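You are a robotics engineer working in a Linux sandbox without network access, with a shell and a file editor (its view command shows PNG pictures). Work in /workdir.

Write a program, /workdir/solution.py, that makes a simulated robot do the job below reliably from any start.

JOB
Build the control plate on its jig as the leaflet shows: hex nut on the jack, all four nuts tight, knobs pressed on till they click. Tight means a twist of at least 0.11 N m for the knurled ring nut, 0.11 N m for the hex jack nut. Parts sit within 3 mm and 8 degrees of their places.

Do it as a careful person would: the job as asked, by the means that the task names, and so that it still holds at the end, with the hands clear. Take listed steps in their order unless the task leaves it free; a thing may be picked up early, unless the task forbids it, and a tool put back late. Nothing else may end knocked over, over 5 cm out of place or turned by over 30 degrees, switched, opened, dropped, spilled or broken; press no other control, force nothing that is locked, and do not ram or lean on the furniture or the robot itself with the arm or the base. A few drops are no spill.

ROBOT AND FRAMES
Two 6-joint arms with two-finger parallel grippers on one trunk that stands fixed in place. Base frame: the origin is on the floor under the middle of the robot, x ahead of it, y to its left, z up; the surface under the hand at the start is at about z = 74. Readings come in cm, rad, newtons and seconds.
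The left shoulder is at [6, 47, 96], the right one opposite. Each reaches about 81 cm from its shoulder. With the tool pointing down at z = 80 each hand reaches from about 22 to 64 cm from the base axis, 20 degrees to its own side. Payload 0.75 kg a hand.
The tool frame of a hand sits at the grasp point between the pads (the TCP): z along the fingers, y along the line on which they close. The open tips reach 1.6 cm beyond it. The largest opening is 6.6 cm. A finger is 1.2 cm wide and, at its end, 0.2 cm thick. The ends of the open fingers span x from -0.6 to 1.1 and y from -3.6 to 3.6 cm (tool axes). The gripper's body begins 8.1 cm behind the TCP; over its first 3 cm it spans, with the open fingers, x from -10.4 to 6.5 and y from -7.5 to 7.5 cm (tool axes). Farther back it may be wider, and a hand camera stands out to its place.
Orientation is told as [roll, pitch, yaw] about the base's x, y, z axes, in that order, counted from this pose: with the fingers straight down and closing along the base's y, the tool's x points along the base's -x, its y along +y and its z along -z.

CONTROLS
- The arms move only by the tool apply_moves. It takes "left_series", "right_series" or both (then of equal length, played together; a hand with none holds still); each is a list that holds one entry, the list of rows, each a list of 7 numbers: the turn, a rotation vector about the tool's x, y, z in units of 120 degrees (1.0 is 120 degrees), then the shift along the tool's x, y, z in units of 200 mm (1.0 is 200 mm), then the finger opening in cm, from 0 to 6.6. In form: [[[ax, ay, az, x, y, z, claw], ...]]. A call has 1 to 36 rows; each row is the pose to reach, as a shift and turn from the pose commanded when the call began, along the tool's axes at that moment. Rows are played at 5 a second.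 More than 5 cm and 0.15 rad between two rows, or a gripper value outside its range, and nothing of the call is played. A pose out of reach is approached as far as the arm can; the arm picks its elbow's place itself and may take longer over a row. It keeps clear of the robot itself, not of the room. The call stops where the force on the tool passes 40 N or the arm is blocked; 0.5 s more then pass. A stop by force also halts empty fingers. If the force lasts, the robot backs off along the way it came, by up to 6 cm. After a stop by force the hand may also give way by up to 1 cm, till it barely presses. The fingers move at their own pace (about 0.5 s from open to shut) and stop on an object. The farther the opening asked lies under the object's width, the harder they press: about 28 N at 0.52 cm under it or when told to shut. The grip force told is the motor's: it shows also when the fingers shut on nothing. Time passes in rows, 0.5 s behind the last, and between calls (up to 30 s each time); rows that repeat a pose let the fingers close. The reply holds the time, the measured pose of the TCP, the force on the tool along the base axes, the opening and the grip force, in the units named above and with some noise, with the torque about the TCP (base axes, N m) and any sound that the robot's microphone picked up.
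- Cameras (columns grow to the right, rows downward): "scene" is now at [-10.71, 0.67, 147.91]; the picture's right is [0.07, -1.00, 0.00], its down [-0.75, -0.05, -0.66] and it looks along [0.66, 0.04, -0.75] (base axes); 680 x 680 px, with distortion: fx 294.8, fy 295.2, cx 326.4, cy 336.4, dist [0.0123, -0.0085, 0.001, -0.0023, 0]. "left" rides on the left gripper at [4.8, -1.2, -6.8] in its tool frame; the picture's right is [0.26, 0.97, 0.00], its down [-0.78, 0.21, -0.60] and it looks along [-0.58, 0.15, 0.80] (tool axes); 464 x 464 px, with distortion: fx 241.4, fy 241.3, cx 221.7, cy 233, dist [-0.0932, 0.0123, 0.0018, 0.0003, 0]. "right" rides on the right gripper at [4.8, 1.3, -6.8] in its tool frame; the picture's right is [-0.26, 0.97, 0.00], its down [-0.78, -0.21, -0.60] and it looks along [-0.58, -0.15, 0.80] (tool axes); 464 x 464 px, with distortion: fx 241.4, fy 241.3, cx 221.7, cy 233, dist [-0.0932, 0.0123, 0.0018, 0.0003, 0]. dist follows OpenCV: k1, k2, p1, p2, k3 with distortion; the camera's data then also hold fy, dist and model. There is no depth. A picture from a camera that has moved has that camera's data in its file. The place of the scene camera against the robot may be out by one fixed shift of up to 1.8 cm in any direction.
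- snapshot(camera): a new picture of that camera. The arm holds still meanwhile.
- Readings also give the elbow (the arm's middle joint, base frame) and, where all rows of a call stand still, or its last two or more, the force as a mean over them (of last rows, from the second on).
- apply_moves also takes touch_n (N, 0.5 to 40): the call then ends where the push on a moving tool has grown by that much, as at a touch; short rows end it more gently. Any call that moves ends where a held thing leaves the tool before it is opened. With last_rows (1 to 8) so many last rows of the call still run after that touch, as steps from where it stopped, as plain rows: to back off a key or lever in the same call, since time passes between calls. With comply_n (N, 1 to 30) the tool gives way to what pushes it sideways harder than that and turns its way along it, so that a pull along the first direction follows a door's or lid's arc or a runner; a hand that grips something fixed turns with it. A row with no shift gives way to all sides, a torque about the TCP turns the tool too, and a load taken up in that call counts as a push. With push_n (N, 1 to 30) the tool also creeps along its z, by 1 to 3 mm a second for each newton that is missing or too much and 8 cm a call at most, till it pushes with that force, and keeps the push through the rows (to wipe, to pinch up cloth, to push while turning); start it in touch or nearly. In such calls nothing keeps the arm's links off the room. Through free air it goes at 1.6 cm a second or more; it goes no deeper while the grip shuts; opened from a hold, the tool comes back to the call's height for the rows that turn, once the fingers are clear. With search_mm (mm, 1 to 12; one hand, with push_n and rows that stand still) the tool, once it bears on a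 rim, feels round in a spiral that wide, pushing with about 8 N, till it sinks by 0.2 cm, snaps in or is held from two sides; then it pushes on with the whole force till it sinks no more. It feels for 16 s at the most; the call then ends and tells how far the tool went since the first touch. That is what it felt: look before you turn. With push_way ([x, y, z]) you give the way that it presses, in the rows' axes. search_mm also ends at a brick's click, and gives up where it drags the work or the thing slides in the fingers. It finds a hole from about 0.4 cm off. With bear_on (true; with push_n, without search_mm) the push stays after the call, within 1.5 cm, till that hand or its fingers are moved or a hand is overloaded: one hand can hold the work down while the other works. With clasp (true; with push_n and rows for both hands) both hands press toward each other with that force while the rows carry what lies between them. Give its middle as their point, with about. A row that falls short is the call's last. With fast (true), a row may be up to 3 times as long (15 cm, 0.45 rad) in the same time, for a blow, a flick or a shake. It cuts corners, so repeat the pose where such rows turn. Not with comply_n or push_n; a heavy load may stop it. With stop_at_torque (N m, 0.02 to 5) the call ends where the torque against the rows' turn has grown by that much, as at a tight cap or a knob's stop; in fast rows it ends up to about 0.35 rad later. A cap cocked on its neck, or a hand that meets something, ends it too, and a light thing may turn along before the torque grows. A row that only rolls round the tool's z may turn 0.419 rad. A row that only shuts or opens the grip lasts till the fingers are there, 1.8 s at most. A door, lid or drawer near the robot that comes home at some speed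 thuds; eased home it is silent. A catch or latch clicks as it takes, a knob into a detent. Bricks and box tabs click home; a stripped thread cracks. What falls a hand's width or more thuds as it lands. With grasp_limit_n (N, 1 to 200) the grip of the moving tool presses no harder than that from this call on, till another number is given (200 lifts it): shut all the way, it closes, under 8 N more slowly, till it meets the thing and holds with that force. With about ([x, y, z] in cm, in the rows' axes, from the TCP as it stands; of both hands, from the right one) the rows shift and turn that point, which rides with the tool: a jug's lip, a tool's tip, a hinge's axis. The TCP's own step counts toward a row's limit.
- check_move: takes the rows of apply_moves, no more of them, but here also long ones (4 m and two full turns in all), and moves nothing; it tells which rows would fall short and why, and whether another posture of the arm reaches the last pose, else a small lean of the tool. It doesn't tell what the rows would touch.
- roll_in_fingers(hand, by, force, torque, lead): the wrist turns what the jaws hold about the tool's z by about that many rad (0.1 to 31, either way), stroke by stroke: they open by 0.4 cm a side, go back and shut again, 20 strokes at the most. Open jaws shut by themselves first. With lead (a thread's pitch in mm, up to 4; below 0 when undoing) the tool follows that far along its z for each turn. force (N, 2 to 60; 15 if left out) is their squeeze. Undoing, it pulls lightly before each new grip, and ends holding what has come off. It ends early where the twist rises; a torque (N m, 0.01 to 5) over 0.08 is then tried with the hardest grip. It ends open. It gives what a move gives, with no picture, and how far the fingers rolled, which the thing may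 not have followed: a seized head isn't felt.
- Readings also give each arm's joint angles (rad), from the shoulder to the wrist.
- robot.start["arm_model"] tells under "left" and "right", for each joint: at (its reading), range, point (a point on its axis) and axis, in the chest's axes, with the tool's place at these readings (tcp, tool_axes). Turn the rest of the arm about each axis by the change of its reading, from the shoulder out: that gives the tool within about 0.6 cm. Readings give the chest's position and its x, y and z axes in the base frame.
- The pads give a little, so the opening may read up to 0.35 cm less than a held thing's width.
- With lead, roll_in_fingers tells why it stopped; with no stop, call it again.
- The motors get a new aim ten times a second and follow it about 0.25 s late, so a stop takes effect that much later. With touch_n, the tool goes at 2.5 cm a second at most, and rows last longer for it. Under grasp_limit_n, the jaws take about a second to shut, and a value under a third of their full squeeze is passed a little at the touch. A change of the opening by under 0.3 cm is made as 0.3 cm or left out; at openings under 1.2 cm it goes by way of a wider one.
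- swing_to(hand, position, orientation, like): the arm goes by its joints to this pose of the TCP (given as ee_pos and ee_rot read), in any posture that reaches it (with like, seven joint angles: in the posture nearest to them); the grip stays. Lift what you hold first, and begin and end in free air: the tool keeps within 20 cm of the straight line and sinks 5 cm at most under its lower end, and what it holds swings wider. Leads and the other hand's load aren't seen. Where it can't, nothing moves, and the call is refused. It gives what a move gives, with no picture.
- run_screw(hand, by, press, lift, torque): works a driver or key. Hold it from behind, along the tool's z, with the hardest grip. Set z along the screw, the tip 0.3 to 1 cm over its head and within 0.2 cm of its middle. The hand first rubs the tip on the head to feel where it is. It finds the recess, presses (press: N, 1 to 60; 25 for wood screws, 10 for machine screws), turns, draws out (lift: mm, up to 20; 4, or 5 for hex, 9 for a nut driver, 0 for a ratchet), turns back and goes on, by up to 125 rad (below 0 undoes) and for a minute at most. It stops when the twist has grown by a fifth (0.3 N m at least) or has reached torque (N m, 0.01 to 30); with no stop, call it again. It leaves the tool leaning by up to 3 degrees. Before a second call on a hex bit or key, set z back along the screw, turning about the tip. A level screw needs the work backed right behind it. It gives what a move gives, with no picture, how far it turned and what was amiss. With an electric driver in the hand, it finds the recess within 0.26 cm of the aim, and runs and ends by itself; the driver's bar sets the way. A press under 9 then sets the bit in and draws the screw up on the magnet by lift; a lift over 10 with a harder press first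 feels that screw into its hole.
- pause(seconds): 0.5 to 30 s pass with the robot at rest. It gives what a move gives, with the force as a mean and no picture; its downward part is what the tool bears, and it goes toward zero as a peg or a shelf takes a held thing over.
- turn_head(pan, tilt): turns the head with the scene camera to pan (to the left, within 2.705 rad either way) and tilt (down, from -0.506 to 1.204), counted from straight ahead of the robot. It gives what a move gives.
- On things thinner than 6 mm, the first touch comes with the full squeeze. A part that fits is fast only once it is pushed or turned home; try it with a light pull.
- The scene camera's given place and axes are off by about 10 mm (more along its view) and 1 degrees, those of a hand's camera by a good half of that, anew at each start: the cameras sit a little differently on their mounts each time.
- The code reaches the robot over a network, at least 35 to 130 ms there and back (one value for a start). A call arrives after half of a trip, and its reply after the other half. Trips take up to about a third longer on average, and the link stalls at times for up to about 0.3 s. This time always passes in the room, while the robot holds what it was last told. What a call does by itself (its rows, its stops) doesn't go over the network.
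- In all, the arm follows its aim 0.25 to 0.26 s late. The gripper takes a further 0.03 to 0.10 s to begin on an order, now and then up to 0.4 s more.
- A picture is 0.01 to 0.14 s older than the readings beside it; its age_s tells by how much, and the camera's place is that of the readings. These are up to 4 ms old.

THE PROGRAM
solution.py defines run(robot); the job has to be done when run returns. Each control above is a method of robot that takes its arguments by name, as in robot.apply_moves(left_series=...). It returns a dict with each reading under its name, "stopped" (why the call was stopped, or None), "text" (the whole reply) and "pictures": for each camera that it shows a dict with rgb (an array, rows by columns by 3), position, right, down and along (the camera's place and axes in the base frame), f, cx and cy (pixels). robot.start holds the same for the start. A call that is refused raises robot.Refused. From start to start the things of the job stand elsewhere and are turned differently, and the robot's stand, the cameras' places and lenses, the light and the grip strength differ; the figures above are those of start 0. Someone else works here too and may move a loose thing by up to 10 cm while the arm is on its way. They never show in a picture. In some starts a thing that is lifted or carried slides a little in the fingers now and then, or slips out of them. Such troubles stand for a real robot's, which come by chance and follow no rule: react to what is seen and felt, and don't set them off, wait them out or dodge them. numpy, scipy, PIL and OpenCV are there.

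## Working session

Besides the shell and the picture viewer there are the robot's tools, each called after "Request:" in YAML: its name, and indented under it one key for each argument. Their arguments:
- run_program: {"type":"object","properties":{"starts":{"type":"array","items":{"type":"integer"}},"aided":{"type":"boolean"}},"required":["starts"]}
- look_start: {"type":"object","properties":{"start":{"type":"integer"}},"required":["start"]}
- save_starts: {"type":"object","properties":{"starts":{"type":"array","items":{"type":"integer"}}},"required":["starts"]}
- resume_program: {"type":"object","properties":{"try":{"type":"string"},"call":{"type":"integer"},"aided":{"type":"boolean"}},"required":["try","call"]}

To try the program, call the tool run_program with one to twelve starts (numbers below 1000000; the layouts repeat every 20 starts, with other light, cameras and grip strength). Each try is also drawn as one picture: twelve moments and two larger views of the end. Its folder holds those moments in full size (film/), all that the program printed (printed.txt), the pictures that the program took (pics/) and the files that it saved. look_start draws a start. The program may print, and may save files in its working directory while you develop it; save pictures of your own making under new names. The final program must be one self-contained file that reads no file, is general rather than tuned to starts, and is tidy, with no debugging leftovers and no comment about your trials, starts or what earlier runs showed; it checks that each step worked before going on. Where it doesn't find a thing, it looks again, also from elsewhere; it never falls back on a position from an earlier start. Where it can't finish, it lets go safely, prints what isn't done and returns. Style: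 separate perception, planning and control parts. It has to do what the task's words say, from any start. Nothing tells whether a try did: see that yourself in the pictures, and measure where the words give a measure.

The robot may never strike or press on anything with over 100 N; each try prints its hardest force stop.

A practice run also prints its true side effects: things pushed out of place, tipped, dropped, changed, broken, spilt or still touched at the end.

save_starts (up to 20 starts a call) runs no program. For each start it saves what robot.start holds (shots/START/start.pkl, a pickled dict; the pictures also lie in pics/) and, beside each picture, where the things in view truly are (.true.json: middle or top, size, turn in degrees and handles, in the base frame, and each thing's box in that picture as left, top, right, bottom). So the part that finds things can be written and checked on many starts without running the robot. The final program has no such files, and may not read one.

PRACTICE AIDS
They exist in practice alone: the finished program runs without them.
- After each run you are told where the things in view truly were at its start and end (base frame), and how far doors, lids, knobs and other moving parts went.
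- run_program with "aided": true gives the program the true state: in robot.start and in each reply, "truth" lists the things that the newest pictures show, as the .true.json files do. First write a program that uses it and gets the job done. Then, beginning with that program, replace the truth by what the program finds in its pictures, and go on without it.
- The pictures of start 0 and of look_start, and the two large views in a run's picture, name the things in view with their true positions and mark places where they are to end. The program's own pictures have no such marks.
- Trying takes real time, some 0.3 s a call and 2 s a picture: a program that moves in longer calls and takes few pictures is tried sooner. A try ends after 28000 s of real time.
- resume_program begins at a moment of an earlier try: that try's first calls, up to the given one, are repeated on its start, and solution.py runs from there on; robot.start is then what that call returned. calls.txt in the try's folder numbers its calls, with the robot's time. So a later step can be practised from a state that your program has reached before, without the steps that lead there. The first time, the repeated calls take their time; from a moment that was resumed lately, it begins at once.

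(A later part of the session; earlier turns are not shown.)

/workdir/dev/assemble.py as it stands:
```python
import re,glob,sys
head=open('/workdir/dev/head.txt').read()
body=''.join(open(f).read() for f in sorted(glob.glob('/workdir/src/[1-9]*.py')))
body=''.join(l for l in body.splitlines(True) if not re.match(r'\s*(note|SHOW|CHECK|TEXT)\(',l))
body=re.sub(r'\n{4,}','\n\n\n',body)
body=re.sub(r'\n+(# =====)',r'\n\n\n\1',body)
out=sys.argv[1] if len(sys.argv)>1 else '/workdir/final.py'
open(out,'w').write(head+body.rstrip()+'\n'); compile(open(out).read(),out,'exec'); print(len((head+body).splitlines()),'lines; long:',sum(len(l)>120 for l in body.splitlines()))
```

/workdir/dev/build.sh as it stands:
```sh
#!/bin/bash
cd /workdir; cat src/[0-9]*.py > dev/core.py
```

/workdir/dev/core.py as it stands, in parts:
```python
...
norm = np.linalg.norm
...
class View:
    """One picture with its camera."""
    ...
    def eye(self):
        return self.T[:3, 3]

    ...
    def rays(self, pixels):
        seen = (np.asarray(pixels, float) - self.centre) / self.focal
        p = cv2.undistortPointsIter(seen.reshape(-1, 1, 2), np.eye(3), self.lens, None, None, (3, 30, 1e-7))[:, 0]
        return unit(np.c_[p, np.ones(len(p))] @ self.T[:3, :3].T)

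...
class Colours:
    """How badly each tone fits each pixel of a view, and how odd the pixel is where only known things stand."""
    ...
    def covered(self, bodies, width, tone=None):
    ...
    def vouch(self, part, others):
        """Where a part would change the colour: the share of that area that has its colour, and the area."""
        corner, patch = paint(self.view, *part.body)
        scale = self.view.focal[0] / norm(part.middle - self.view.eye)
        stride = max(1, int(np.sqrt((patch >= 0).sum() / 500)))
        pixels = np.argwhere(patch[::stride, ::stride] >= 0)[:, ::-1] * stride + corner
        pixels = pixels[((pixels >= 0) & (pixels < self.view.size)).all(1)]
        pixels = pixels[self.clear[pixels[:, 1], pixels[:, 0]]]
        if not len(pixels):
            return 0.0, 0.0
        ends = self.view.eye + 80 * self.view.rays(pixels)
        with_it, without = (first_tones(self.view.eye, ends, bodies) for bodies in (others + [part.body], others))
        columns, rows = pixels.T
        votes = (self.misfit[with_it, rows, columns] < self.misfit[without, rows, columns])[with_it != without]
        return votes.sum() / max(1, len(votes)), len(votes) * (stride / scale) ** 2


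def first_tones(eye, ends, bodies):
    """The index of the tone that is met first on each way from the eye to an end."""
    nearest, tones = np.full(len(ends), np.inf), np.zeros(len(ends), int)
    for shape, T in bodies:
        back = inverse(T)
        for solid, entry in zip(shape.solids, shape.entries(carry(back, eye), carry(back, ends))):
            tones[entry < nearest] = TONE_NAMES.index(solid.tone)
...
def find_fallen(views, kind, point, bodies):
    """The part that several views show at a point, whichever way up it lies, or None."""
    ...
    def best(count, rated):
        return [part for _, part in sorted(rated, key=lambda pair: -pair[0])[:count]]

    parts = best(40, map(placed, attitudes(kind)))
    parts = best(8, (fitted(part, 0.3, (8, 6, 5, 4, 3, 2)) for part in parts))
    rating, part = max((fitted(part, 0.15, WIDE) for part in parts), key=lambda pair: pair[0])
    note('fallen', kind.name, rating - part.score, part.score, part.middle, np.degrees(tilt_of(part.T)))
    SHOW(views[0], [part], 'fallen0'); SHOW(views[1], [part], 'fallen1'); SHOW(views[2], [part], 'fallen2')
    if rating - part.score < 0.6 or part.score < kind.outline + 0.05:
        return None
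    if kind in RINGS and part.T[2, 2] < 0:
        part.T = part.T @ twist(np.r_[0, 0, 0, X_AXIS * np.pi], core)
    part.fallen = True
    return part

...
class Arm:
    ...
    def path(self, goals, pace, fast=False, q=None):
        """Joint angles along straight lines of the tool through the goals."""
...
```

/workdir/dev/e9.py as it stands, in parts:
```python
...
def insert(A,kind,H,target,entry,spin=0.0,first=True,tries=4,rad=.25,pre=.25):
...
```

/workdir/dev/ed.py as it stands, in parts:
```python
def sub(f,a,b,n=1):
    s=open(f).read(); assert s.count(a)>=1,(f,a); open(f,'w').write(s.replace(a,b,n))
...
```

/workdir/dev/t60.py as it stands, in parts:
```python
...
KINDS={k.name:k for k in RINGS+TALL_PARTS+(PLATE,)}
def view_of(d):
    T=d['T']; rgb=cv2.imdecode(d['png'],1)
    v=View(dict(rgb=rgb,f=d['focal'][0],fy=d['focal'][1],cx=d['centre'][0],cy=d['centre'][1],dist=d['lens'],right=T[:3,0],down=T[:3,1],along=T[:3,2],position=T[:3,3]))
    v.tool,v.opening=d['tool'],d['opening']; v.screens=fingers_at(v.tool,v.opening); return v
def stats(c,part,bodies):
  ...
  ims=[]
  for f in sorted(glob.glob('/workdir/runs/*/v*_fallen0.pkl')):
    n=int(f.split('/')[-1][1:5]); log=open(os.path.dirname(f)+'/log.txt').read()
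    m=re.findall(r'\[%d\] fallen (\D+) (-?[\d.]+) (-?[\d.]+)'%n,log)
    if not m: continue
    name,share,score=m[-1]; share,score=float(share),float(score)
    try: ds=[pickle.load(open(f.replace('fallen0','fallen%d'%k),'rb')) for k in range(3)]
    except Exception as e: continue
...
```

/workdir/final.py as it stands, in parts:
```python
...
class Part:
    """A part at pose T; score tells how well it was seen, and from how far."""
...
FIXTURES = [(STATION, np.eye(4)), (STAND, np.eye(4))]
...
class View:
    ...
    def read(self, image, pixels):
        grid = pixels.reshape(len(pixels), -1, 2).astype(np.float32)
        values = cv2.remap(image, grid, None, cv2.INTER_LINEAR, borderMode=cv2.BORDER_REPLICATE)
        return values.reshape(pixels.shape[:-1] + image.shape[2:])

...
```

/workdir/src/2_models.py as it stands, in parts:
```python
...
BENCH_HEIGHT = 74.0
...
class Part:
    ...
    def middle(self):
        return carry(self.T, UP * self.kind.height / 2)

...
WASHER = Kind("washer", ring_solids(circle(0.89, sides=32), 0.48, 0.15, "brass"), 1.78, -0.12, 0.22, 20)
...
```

View /workdir/v/m.png

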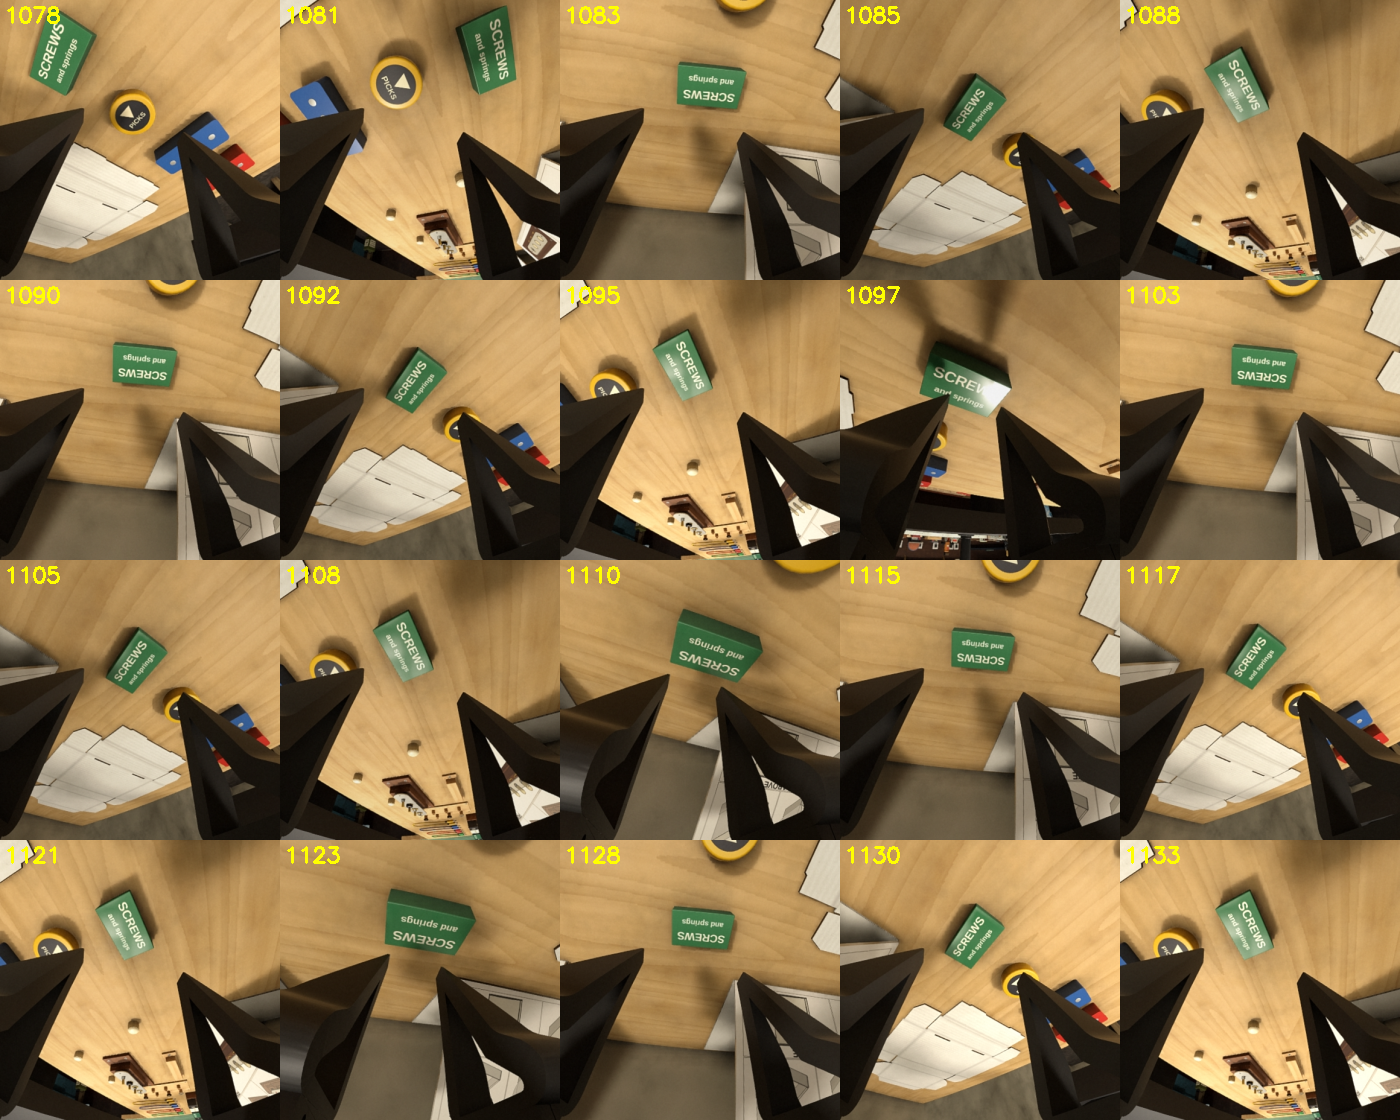

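```bash
cd /workdir && grep -n "BENCH_HEIGHT\s*=\|BENCH_HEIGHT," src/*.py | head -3; grep -n "^class Solid" -A28 src/2_models.py | head -60; grep -n "def locate" -A14 src/5_arm.py; cat > dev/t61.py <<'E'
from harness import *
from t60 import stats
import json,sys
def load(run,n,side='left'):
    d=json.load(open(f'/workdir/runs/{run}/pics/{n}_{side}.json')); d['rgb']=cv2.imread(f'/workdir/runs/{run}/pics/{n}_{side}.png')[...,::-1].copy()
    d['position']=np.array(d['position'])-[50,0,BENCH_HEIGHT]
    return View(d)
def green(v):
    m=(v.soft[...,1]>v.soft[...,0]*1.3)&(v.soft[...,1]>50)
    n,lab,st,cen=cv2.connectedComponentsWithStats(cv2.morphologyEx(m.astype(np.uint8),cv2.MORPH_CLOSE,np.ones((15,15),np.uint8)))
    return cen[1+st[1:,4].argmax()]
if __name__=='__main__':
  for ns in ((1083,1085,1088),(1090,1092,1095),(1103,1105,1108),(1115,1117,1121),(1128,1130,1133)):
    views=[load('058_start249',n) for n in ns]
    sights=[v.rays(green(v)[None])[0] for v in views]
    A=[np.eye(3)-np.outer(s,s) for s in sights]
    mid=np.linalg.solve(sum(A),sum(a@v.eye for a,v in zip(A,views)))
    for off in ((0,0,0),(1,1,0),(-1,0.5,0),(0,-1.5,0)):
        got=[]
        core.SHOW=lambda v,p,*a: got.append(p[0])
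        core.note=lambda *a: got.append(a)
        r=core.find_fallen(views,WASHER,mid+off,[])
        part=got[1]; S=np.array([stats(Colours(v,[]),part,[]) for v in views])
        print(ns[0],mid.round(1),'found' if r else 'no',np.round(got[0][2:4],2),part.middle.round(1),'in',S[:,0].round(1),'ring odd',S[:,1].round(1),'any',S[:,2].round(1))
E
cd dev && time python3 t61.py
```

```text
src/2_models.py:5:BENCH_HEIGHT = 74.0
191:    def locate(self, view):
192-        """Set a view's camera and fingers from the calibration."""
193-        view.tool = self.cal.tool(view.q)
194-        view.T = view.tool @ self.cal.mount
195-        view.screens = fingers_at(view.tool, view.opening)
196-
197-    def play(self, orders, claw=None, **options):
198-        """Command a list of joint angles, one for each row."""
199-        self.claw = self.claw if claw is None else float(np.clip(claw, 0, FULL_OPEN))
200-        poses, last = [], self.order
201-        for order in orders:
202-            step = untwist(inverse(self.linkage.tool(last)) @ self.linkage.tool(order), np.zeros(3))
203-            swing = max(norm(step[3:]), abs(order - last).max())
204-            parts = int(max(norm(step[:3]) / 4.2, swing / (0.4 if options.get("fast") else 0.135))) + 1
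205-            poses += [last + (order - last) * (k + 1) / parts for k in range(parts)]
1083 [ 8.6 43.4  0.8] no [1.   0.46] [ 8.5 43.   0.7] in [3.5 3.5 2.7] ring odd [5.1 4.7 3.8] any [4.6 4.1 2.7]
1083 [ 8.6 43.4  0.8] found [1.   0.52] [ 9.3 43.9  2.5] in [3.2 2.7 2.9] ring odd [5.1 4.9 4.2] any [4.7 4.4 3.5]
1083 [ 8.6 43.4  0.8] no [1.   0.46] [ 7.7 43.2  1.6] in [4.5 2.9 2.6] ring odd [4.4 5.1 3.8] any [3.8 4.7 2.6]
1083 [ 8.6 43.4  0.8] found [1.   0.49] [ 8.6 42.1  0.8] in [3.3 3.9 2.7] ring odd [5.1 4.9 3.8] any [4.7 4.4 2.5]
1090 [ 8.7 43.3  0.7] no [1.   0.46] [ 9.  43.1  1.4] in [4.4 2.8 2.9] ring odd [5.  4.6 4. ] any [4.6 4.  3.2]
1090 [ 8.7 43.3  0.7] found [1.   0.54] [ 9.3 43.9  2.4] in [3.2 2.7 2.9] ring odd [5.1 4.6 4.2] any [4.7 4.1 3.5]
1090 [ 8.7 43.3  0.7] no [1.   0.37] [ 7.7 43.4  1.5] in [4.6 3.  2.6] ring odd [4.3 5.1 3.9] any [3.7 4.6 2.9]
1090 [ 8.7 43.3  0.7] no [1.   0.47] [ 8.9 41.9  0.7] in [4.1 2.6 2.7] ring odd [5.2 4.7 4. ] any [4.7 4.1 3.2]
1103 [ 8.7 43.3  0.8] found [1.   0.48] [ 9.1 43.2  1.6] in [4.3 2.8 2.9] ring odd [5.1 4.5 4. ] any [4.6 3.9 3.1]
1103 [ 8.7 43.3  0.8] found [1.   0.55] [ 9.3 44.2  2.5] in [3.2 2.8 2.9] ring odd [4.9 4.6 4.2] any [4.4 4.  3.6]
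1103 [ 8.7 43.3  0.8] no [1.   0.43] [ 7.7 43.1  1.7] in [4.6 2.9 2.6] ring odd [4.5 5.1 3.8] any [4.  4.6 2.8]
1103 [ 8.7 43.3  0.8] found [1.   0.51] [ 8.6 42.   0.7] in [3.3 3.6 2.7] ring odd [5.2 4.7 3.9] any [4.7 4.2 2.8]
1115 [ 8.7 43.3  0.8] no [1.   0.45] [ 9.1 42.8  1.3] in [4.8 2.8 2.7] ring odd [4.8 4.5 4.1] any [4.3 3.9 3.3]
1115 [ 8.7 43.3  0.8] found [1.   0.55] [ 9.3 43.9  2.4] in [3.1 2.7 2.9] ring odd [5.1 4.4 4.2] any [4.7 3.8 3.5]
1115 [ 8.7 43.3  0.8] no [1.   0.45] [ 7.7 43.4  1.5] in [4.6 2.9 2.7] ring odd [4.5 5.  3.9] any [4.  4.6 2.9]
1115 [ 8.7 43.3  0.8] no [1.   0.44] [ 8.6 41.8  0.7] in [3.4 4.  2.7] ring odd [5.2 4.7 3.9] any [4.8 4.1 2.9]
1128 [ 8.7 43.2  0.8] no [1.   0.48] [ 9.1 43.1  1.6] in [4.4 2.8 2.9] ring odd [5.1 4.3 4.1] any [4.6 3.6 3.3]
1128 [ 8.7 43.2  0.8] found [1.   0.55] [ 9.3 44.1  2.7] in [3.1 2.8 2.9] ring odd [4.8 4.3 4.2] any [4.3 3.7 3.5]
1128 [ 8.7 43.2  0.8] no [1.   0.38] [ 7.7 43.1  1.6] in [4.6 2.8 2.6] ring odd [4.5 5.  3.8] any [3.9 4.5 2.8]
1128 [ 8.7 43.2  0.8] found [1.   0.49] [ 9.  41.9  0.7] in [4.3 2.7 2.7] ring odd [5.2 4.6 4. ] any [4.8 4.1 3.2]
real	0m36.675s
user	0m36.641s
sys	0m0.224s
```

```bash
cd /workdir && cat dev/ed.py && python3 - <<'E'
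import sys; sys.path.insert(0,'dev')
from ed import *
sub(f,'''        return votes.sum() / max(1, len(votes)), len(votes) * (stride / scale) ** 2
''','''        return votes.sum() / max(1, len(votes)), len(votes) * (stride / scale) ** 2

    def oddness_round(self, part):
        """How odd a part's surroundings are: very much so where it is only a pattern on some other thing."""
        scale = self.view.focal[0] / norm(part.middle - self.view.eye)
        outer, inner = (self.covered([part.body], 2 * int(width * scale) + 1) for width in (0.9, 0.25))
        odd = self.odd[outer & ~inner & self.clear]
        return np.median(odd) if len(odd) else 0.0
''')
sub(f,'''    if rating - part.score < 0.6 or part.score < kind.outline + 0.05:
        return None
''','''    oddness = np.median([colours.oddness_round(part) for colours in palettes])
    if rating - part.score < 0.6 or part.score < kind.outline + 0.05 or oddness > 1.8:
        return None
''')
E
bash dev/build.sh && cd dev && python3 t61.py | cut -c1-60
```

```text
def sub(f,a,b,n=1):
    s=open(f).read(); assert s.count(a)>=1,(f,a); open(f,'w').write(s.replace(a,b,n))
def between(f,a,b,new):
    s=open(f).read(); i=s.index(a); j=s.index(b,i) if b else len(s); open(f,'w').write(s[:i]+new+s[j:])
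g,m,v,f,a,see,p,j=['/workdir/src/'+n for n in('1_geometry.py','2_models.py','3_view.py','4_find.py','5_arm.py','6_see.py','7_plan.py','8_job.py')]
1083 [ 8.6 43.4  0.8] no [1.   0.46] [ 8.5 43.   0.7] in [3.
1083 [ 8.6 43.4  0.8] no [1.   0.52] [ 9.3 43.9  2.5] in [3.
1083 [ 8.6 43.4  0.8] no [1.   0.46] [ 7.7 43.2  1.6] in [4.
1083 [ 8.6 43.4  0.8] no [1.   0.49] [ 8.6 42.1  0.8] in [3.
1090 [ 8.7 43.3  0.7] no [1.   0.46] [ 9.  43.1  1.4] in [4.
1090 [ 8.7 43.3  0.7] no [1.   0.54] [ 9.3 43.9  2.4] in [3.
1090 [ 8.7 43.3  0.7] no [1.   0.37] [ 7.7 43.4  1.5] in [4.
1090 [ 8.7 43.3  0.7] no [1.   0.47] [ 8.9 41.9  0.7] in [4.
1103 [ 8.7 43.3  0.8] no [1.   0.48] [ 9.1 43.2  1.6] in [4.
1103 [ 8.7 43.3  0.8] no [1.   0.55] [ 9.3 44.2  2.5] in [3.
1103 [ 8.7 43.3  0.8] no [1.   0.43] [ 7.7 43.1  1.7] in [4.
1103 [ 8.7 43.3  0.8] no [1.   0.51] [ 8.6 42.   0.7] in [3.
1115 [ 8.7 43.3  0.8] no [1.   0.45] [ 9.1 42.8  1.3] in [4.
1115 [ 8.7 43.3  0.8] no [1.   0.55] [ 9.3 43.9  2.4] in [3.
1115 [ 8.7 43.3  0.8] no [1.   0.45] [ 7.7 43.4  1.5] in [4.
1115 [ 8.7 43.3  0.8] no [1.   0.44] [ 8.6 41.8  0.7] in [3.
1128 [ 8.7 43.2  0.8] no [1.   0.48] [ 9.1 43.1  1.6] in [4.
1128 [ 8.7 43.2  0.8] no [1.   0.55] [ 9.3 44.1  2.7] in [3.
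1128 [ 8.7 43.2  0.8] no [1.   0.38] [ 7.7 43.1  1.6] in [4.
1128 [ 8.7 43.2  0.8] no [1.   0.49] [ 9.  41.9  0.7] in [4.
```

```bash
cd /workdir/dev && cat > t62.py <<'E'
from t60 import *
out=[]
for f in sorted(glob.glob('/workdir/runs/*/v*_fallen0.pkl')):
    n=int(f.split('/')[-1][1:5]); log=open(os.path.dirname(f)+'/log.txt').read()
    m=re.findall(r'\[%d\] fallen (\D+) (-?[\d.]+) (-?[\d.]+)'%n,log)
    if not m: continue
    name,share,score=m[-1]; share,score=float(share),float(score)
    try: ds=[pickle.load(open(f.replace('fallen0','fallen%d'%k),'rb')) for k in range(3)]
    except Exception as e: continue
    part=Part(KINDS[name],ds[0]['parts'][0][1])
    if share<0.6 or score<part.kind.outline+0.05: continue
    bodies=FIXTURES+[(KINDS[k].shape,T) for k,T in ds[0]['bodies']+ds[0]['loose'] if not (k==name and norm(T[:3,3]-part.T[:3,3])<2.5)]
    out.append((np.median([Colours(view_of(d),bodies).oddness_round(part) for d in ds]),name,f[14:]))
out.sort(); print(len(out)); print(*out[-5:],sep='\n')
E
python3 t62.py; cd .. && python3 dev/assemble.py && python3 dev/lint.py final.py; diff final.py solution.py; sed -n 1,330p final.py
```

```text
66
(np.float32(0.7514839), 'jack', '041_start169/v0215_fallen0.pkl')
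(np.float32(0.77537954), 'jack', '039_start155/v0209_fallen0.pkl')
(np.float32(0.8106053), 'jack', '039_start155/v0216_fallen0.pkl')
(np.float32(0.8460708), 'jack', '041_start171/v0188_fallen0.pkl')
(np.float32(0.85493994), 'jack', '041_start171/v0195_fallen0.pkl')
2530 lines; long: 0
726,732d725
<     def oddness_round(self, part):
<         """How odd a part's surroundings are: very much so where it is only a pattern on some other thing."""
<         scale = self.view.focal[0] / norm(part.middle - self.view.eye)
<         outer, inner = (self.covered([part.body], 2 * int(width * scale) + 1) for width in (0.9, 0.25))
<         odd = self.odd[outer & ~inner & self.clear]
<         return np.median(odd) if len(odd) else 0.0
< 
933,934c926
<     oddness = np.median([colours.oddness_round(part) for colours in palettes])
<     if rating - part.score < 0.6 or part.score < kind.outline + 0.05 or oddness > 1.8:
---
>     if rating - part.score < 0.6 or part.score < kind.outline + 0.05:
"""Builds the control plate on its jig: pots, jack, plate, washers, nuts and knobs, in the leaflet's order.

Perception fits models of the station and the parts to the pictures of the hand cameras, and keeps each arm
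calibrated against the jig. Planning chooses grasps, ways and strokes. Control moves the soft arms, feels for
touches, clicks and twist, and checks each step before the next. Lengths are in cm, angles in rad.
"""

import collections
import functools
import itertools

import cv2
import numpy as np
from scipy.spatial import ConvexHull
from scipy.spatial.transform import Rotation

X_AXIS, Y_AXIS, UP = np.eye(3)
deg = np.radians
norm = np.linalg.norm


class Trouble(Exception):
    """A step did not work."""


# ============================================================ geometry

def turn(vector):
    return cv2.Rodrigues(np.asarray(vector, float).reshape(3, 1))[0]


def turn_vector(R):
    return Rotation.from_matrix(R).as_rotvec()


def pose(position=(0, 0, 0), R=None):
    T = np.eye(4)
    T[:3, 3] = position
    if R is not None:
        T[:3, :3] = R
    return T


def upright(position, yaw=0.0):
    return pose(position, turn(UP * yaw))


def inverse(T):
    return pose(-T[:3, :3].T @ T[:3, 3], T[:3, :3].T)


def carry(T, points):
    return np.asarray(points, float) @ T[:3, :3].T + T[:3, 3]


def twist(step, pivot):
    """The motion that turns by step[3:] about pivot and shifts by step[:3]."""
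    R = turn(step[3:])
    return pose(pivot - R @ pivot + step[:3], R)


def untwist(T, pivot):
    return np.r_[carry(T, pivot) - pivot, turn_vector(T[:3, :3])]


def shifted(T, shift):
    return pose(shift) @ T


def unit(v):
    return v / (norm(v, axis=-1, keepdims=True) + 1e-12)


def wrap(angle, period=2 * np.pi):
    return (angle + period / 2) % period - period / 2


def yaw_of(T):
    return np.arctan2(T[1, 0] - T[0, 1], T[0, 0] + T[1, 1])


def tilt_of(T):
    return np.arccos(np.clip(T[2, 2], -1, 1))


def circle(radius, x=0.0, y=0.0, sides=24):
    a = np.arange(sides) * 2 * np.pi / sides
    if sides > 6:
        radius *= 1 + (np.pi / sides) ** 2 / 3
    return np.c_[x + radius * np.cos(a), y + radius * np.sin(a)]


def rectangle(x0, x1, y0, y1):
    return np.array([[x0, y0], [x1, y0], [x1, y1], [x0, y1]], float)


def level(outline, z):
    return np.c_[outline, np.full(len(outline), z)]


def fill(size, points):
    """A mask of the convex hull of (column, row) points."""
    hull = cv2.convexHull(np.rint(np.clip(points, -2000, 2000) * 16).astype(np.int32))
    return cv2.fillConvexPoly(np.zeros(size, np.uint8), hull, 1, shift=4) > 0


class Solid:
    """A convex body, with sample points along its edges and along rims drawn on its faces."""

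    def __init__(self, corners, tone=None, step=0.25, rims=()):
        self.corners, self.tone, self.rims = np.asarray(corners, float), tone, rims
        hull = ConvexHull(self.corners)
        faces = hull.equations
        self.planes = faces[np.unique(faces.round(6), axis=0, return_index=True)[1]]
        self.middle = self.corners.mean(0)
        self.radius = norm(self.corners - self.middle, axis=1).max()
        edges = []
        for i, (simplex, neighbours) in enumerate(zip(hull.simplices, hull.neighbors)):
            for k, j in enumerate(neighbours):
                if i < j and faces[i, :3] @ faces[j, :3] < 0.99999:
                    edges.append((*self.corners[np.delete(simplex, k)], faces[i, :3], faces[j, :3]))
        for rim, normal in rims:
            edges += [(a, b, normal, normal) for a, b in zip(rim, np.roll(rim, 1, 0))]
        points, spans, normals = [], [], []
        for a, b, n1, n2 in edges:
            count = max(1, int(norm(b - a) / step + 0.8))
            points += [a + (b - a) * (k + 0.5) / count for k in range(count)]
            spans += [(b - a) / count] * count
            normals += [(n1, n2)] * count
        self.points, self.spans, self.normals = map(np.array, (points, spans, normals))
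        bend = (self.normals[:, 0] * self.normals[:, 1]).sum(1)
        self.sharp = (bend < 0.7) | (bend > 0.99999)

    def shows(self, eye):
        """Which edge samples are outline or crease as seen from eye."""
        front = np.einsum("nkj,nj->nk", self.normals, eye - self.points) > 0
        return (front[:, 0] != front[:, 1]) | (front[:, 0] & self.sharp)

    def entry(self, eye, points, margin=0.0):
        """The share of the way from eye to each point at which it enters the solid, else inf."""
        way = points - eye
        t = np.clip(way @ (self.middle - eye) / (way * way).sum(1), 0, 1)
        near = norm(eye + t[:, None] * way - self.middle, axis=1) < self.radius + 2 * margin + 0.02
        share = np.full(len(points), np.inf)
        if near.any():
            rate = way[near] @ self.planes[:, :3].T
            t = -(self.planes[:, :3] @ eye + self.planes[:, 3] - margin) / np.where(rate == 0, 1e-12, rate)
            first, last = np.where(rate < 0, t, 0).max(1), np.where(rate >= 0, t, 1).min(1)
            share[near] = np.where(first < np.minimum(last, 1), first, np.inf)
        return share

    def distance(self, points):
        return (points @ self.planes[:, :3].T + self.planes[:, 3]).max(1)


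def prism(outline, z0, z1, tone=None, holes=(), step=0.25, through=False):
    rims = [(level(h, z1), UP) for h in holes] + [(level(h, z0), -UP) for h in holes if through]
    return Solid(np.vstack([level(outline, z0), level(outline, z1)]), tone, step, rims)


def lathe(profile, tone, step=0.15):
    return Solid(np.vstack([level(circle(r), z) for r, z in profile]), tone, step)


class Shape:
    """A rigid body made of convex solids."""

    def __init__(self, solids):
        self.solids = solids
        self.points = np.vstack([s.points for s in solids])
        self.spans = np.vstack([s.spans for s in solids])
        self.corners = np.vstack([s.corners for s in solids])
        self.middle = (self.corners.min(0) + self.corners.max(0)) / 2
        self.radius = norm(self.corners - self.middle, axis=1).max()

    def entries(self, eye, points, margin=0.0):
        return np.array([s.entry(eye, points, margin) for s in self.solids])

    def hides(self, eye, points, margin=0.0):
        way = unit(points - eye)
        near = norm(np.cross(way, self.middle - eye), axis=1) < self.radius + 2 * margin + 0.02
        hidden = np.zeros(len(points), bool)
        if near.any():
            hidden[near] = np.isfinite(self.entries(eye, points[near], margin)).any(0)
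        return hidden

    def shows(self, eye):
        index = np.flatnonzero(np.concatenate([s.shows(eye) for s in self.solids]))
        return index[~self.hides(eye, self.points[index], -0.004)]

    def distance(self, points):
        return np.min([s.distance(points) for s in self.solids], axis=0)


# ============================================================ the station and its parts
# The work frame has its origin on the bench under the middle of the jig, x away from the robot.

BENCH_HEIGHT = 74.0
POST_Y = (6.3, 2.1, -2.1, -6.3)             # three pots and the jack
BLOCK_TOP, LOW_BLOCK_TOP, BOARD_TOP = 2.48, 1.64, 0.5
POT_FLOOR, JACK_FLOOR = 1.8, 0.78
PLATE_SEAT, WASHER_SEAT, NUT_SEAT, KNOB_SEAT = 3.08, 3.28, 3.43, 4.03
BUSHING_TOP, SHAFT_TOP, PIN_TOP = 3.88, 4.98, 1.92
PLATE_STAND = np.array([12.0, 0.0, 1.7])
PEG_X = (-2.6, 1.8, 6.2, 10.6)
WASHER_PEG_Y, NUT_PEG_Y, PEG_TOP = -15.9, -21.5, 1.6
PEGS = [np.array([x, y, PEG_TOP]) for y in (WASHER_PEG_Y, NUT_PEG_Y) for x in PEG_X]
LEANING = pose((1.17, 0, -0.52), turn(Y_AXIS * deg(41)))     # a ring that leans on a peg
BENCH = (-20.0, 19.0)                       # from its front edge to the leaflets
LEAFLET_FOOT, LEAFLET_SLANT = 18.0, 0.65
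BOARD = (-5.97, 13.97, -23.97, -13.03)
JIG_SCREWS = [circle(0.32, x, y, 12) for x in (-2.2, 2.2) for y in (-10.41, 10.41)]
BOARD_SCREWS = [circle(0.32, x, y, 12) for x in (-5.3, 13.3) for y in (-23.29, -13.7)]


def jig_solids():
    pockets = [circle(1.24, 0, y, 32) for y in POST_Y[:3]]
    socket = rectangle(-0.86, 0.86, POST_Y[3] - 1.01, POST_Y[3] + 1.01)
    pins = [prism(circle(0.12, -1.77, y + side, 8), BLOCK_TOP, 2.97, "brass")
            for y in POST_Y[:3] for side in (-1.05, 1.05)]
    return [prism(rectangle(-3.39, 3.39, -11.48, 11.48), 0, 0.77, "walnut", JIG_SCREWS, 0.4),
            prism(rectangle(-2.59, 2.59, -4.2, 8.6), 0.77, BLOCK_TOP - 0.02, "walnut", pockets, 0.4),
            prism(rectangle(-1.97, 1.97, -8.58, -4.2), 0.77, LOW_BLOCK_TOP - 0.02, "walnut", [socket], 0.3),
            *pins]


def board_solids():
    solids = [prism(rectangle(*BOARD), 0, BOARD_TOP - 0.02, "wood", BOARD_SCREWS, 0.5)]
    for x in PEG_X:
        for y in (WASHER_PEG_Y, NUT_PEG_Y):
            solids += [prism(circle(0.58, x, y, 12), BOARD_TOP, PEG_TOP - 0.04, "wood", step=0.4),
                       prism(circle(0.27, x, y, 8), PEG_TOP - 0.04, PIN_TOP, "wood", step=0.4)]
    return solids


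def pot_solids():
    lugs = [prism(rectangle(-2.49, -1.96, y - 0.145, y + 0.145), 0.9, 0.97, "brass", step=0.15)
            for y in (-0.52, 0, 0.52)]
    return [prism(circle(1.2, sides=32), 0, 1.08, "steel"),
            prism(circle(0.82), 1.08, 1.28, "steel"),
            lathe([(0.447, 1.28), (0.447, 1.9), (0.3, 2.08)], "steel"),
            prism(circle(0.275, sides=16), 2.08, 3.18, "brass", step=0.15),
            prism(rectangle(-1.96, -0.8, -0.79, 0.79), 0.9, 1.03, "orange", step=0.15), *lugs]


def jack_solids():
    return [prism(rectangle(-0.78, 0.78, -0.93, 0.93), 0, 2.09, "black", step=0.15),
            prism(circle(0.795), 2.09, 2.2, "steel"),
            lathe([(0.445, 2.2), (0.445, 2.85), (0.34, 3.05)], "steel"),
            prism(circle(0.275, sides=16), 3.0, 3.1, "black")]


def plate_solids():
    a = np.linspace(0, np.pi, 17)
    end = np.c_[1.8 * np.cos(a), 7.6 + 1.8 * np.sin(a)]
    holes = [circle(0.48, 0, y, 16) for y in POST_Y] + [circle(0.18, 0, y, 10) for y in (-8.51, 8.51)]
    return [prism(np.vstack([end, -end]), 0, 0.2, "steel", holes, 0.4, through=True)]


def ring_solids(outline, hole, height, tone):
    return [prism(outline, 0, height, tone, [circle(hole, sides=20)], 0.15, through=True)]


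class Kind:
    """A sort of part: its shape, where the finger tips take it and how it may be turned."""

    def __init__(self, name, solids, grip_width, grip_height, leeway, easy_lean, period=None, outline=0.43):
        self.name, self.shape = name, Shape(solids)
        self.grip_width, self.grip_height = grip_width, grip_height
        self.leeway = leeway            # how much higher the tips may take it, or let it go
        self.easy_lean = deg(easy_lean)
        self.period = period            # turn after which it looks the same; None if round
        self.height = self.shape.corners[:, 2].max()
        self.core = solids[0].middle    # the middle of its main body
        self.slide = self.height - grip_height      # how far it may slide down before it leaves the fingers
        self.outline = outline          # the least share of its outline that shows where it truly is


class Part:
    """A part at pose T; score tells how well it was seen, and from how far."""

    fallen = False                      # whether it was found by the search that allows any way up

    def __init__(self, kind, T, score=0.0, distance=0.0):
        self.kind, self.T, self.score, self.distance = kind, T, score, distance
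        self.turned = 0.0               # how far a nut has been screwed on

    @property
    def middle(self):
        return carry(self.T, UP * self.kind.height / 2)

    @property
    def body(self):
        return self.kind.shape, self.T


class Relief:
    """The height of the highest thing over each cell of the bench."""

    CELL, CORNER, SIZE = 0.15, np.array([-30.0, -50.0]), (480, 700)

    def __init__(self, bodies=()):
        self.grid = np.zeros(self.SIZE, np.float32)
        for shape, T in bodies:
            for solid in shape.solids:
                corners = carry(T, solid.corners)
                cells = (corners[:, :2] - self.CORNER) / self.CELL
                low = np.maximum(cells.min(0).astype(int), 0)
                patch = self.grid[low[0]:max(0, int(cells[:, 0].max()) + 2), low[1]:max(0, int(cells[:, 1].max()) + 2)]
                if patch.size:
                    np.maximum(patch, fill(patch.shape, (cells - low)[:, ::-1]) * corners[:, 2].max(), out=patch)

    @classmethod
    def cells(cls, points):
        index = np.clip(np.rint((points[..., :2] - cls.CORNER) / cls.CELL).astype(int), 0, np.array(cls.SIZE) - 1)
        return index[..., 0], index[..., 1]

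    def at(self, points):
        return self.grid[self.cells(points)]


STATION = Shape(jig_solids() + board_solids())
STAND = Shape([prism(rectangle(10.4, 13.6, -8.55, 8.55), 0, 0.2, "wood", step=0.5),
               prism(rectangle(11.2, 12.8, -7.6, 7.6), 0.2, 1.7, "wood", step=0.5)])
PLATFORM = Shape([prism(rectangle(0, 20, -45, 45), 0, 82.9, step=20)])      # the robot's own, in the base frame
# Where the fingers would close on something else instead of the plate.
FOOT_OF_STAND = Shape([prism(rectangle(9, 15, -9.4, 9.4), 0, 0.55, step=20)])
TOP_OF_JIG = Shape([prism(rectangle(-3.4, 3.4, -9.4, 9.4), 0, 2.85, step=20)])
SCREW_HEADS = Shape([prism(head, z - 0.05, z, "steel")
                     for heads, z in ((JIG_SCREWS, 0.77), (BOARD_SCREWS, BOARD_TOP - 0.02)) for head in heads])
```

```bash
cd /workdir && grep -n -i -E "trial|earlier run|start [0-9]|debug|truth|open\(|pickle|SHOW\(|note\(|TODO|imwrite|import os|import sys" final.py; grep -n "print(" final.py; python3 -m pyflakes final.py 2>&1 | head; cp final.py solution.py && cp final.py old/final062.py && cp -r src old/src062 && python3 -c "import solution; print(solution.run)"
```

```text
2470:                print(f"While freeing the hand: {trouble}.")
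2483:                print(f"Going on after a mishap: {trouble}.")
2503:                print(f"While withdrawing: {trouble}.")
2527:        print(f"Stopped: {trouble}.")
2530:    print("\n".join(f"Not done: {text}." for text in job.shortcomings()) or "The control plate is built.")
python3.13: No module named pyflakes
<function run at 0x7f85d21abd80>
```

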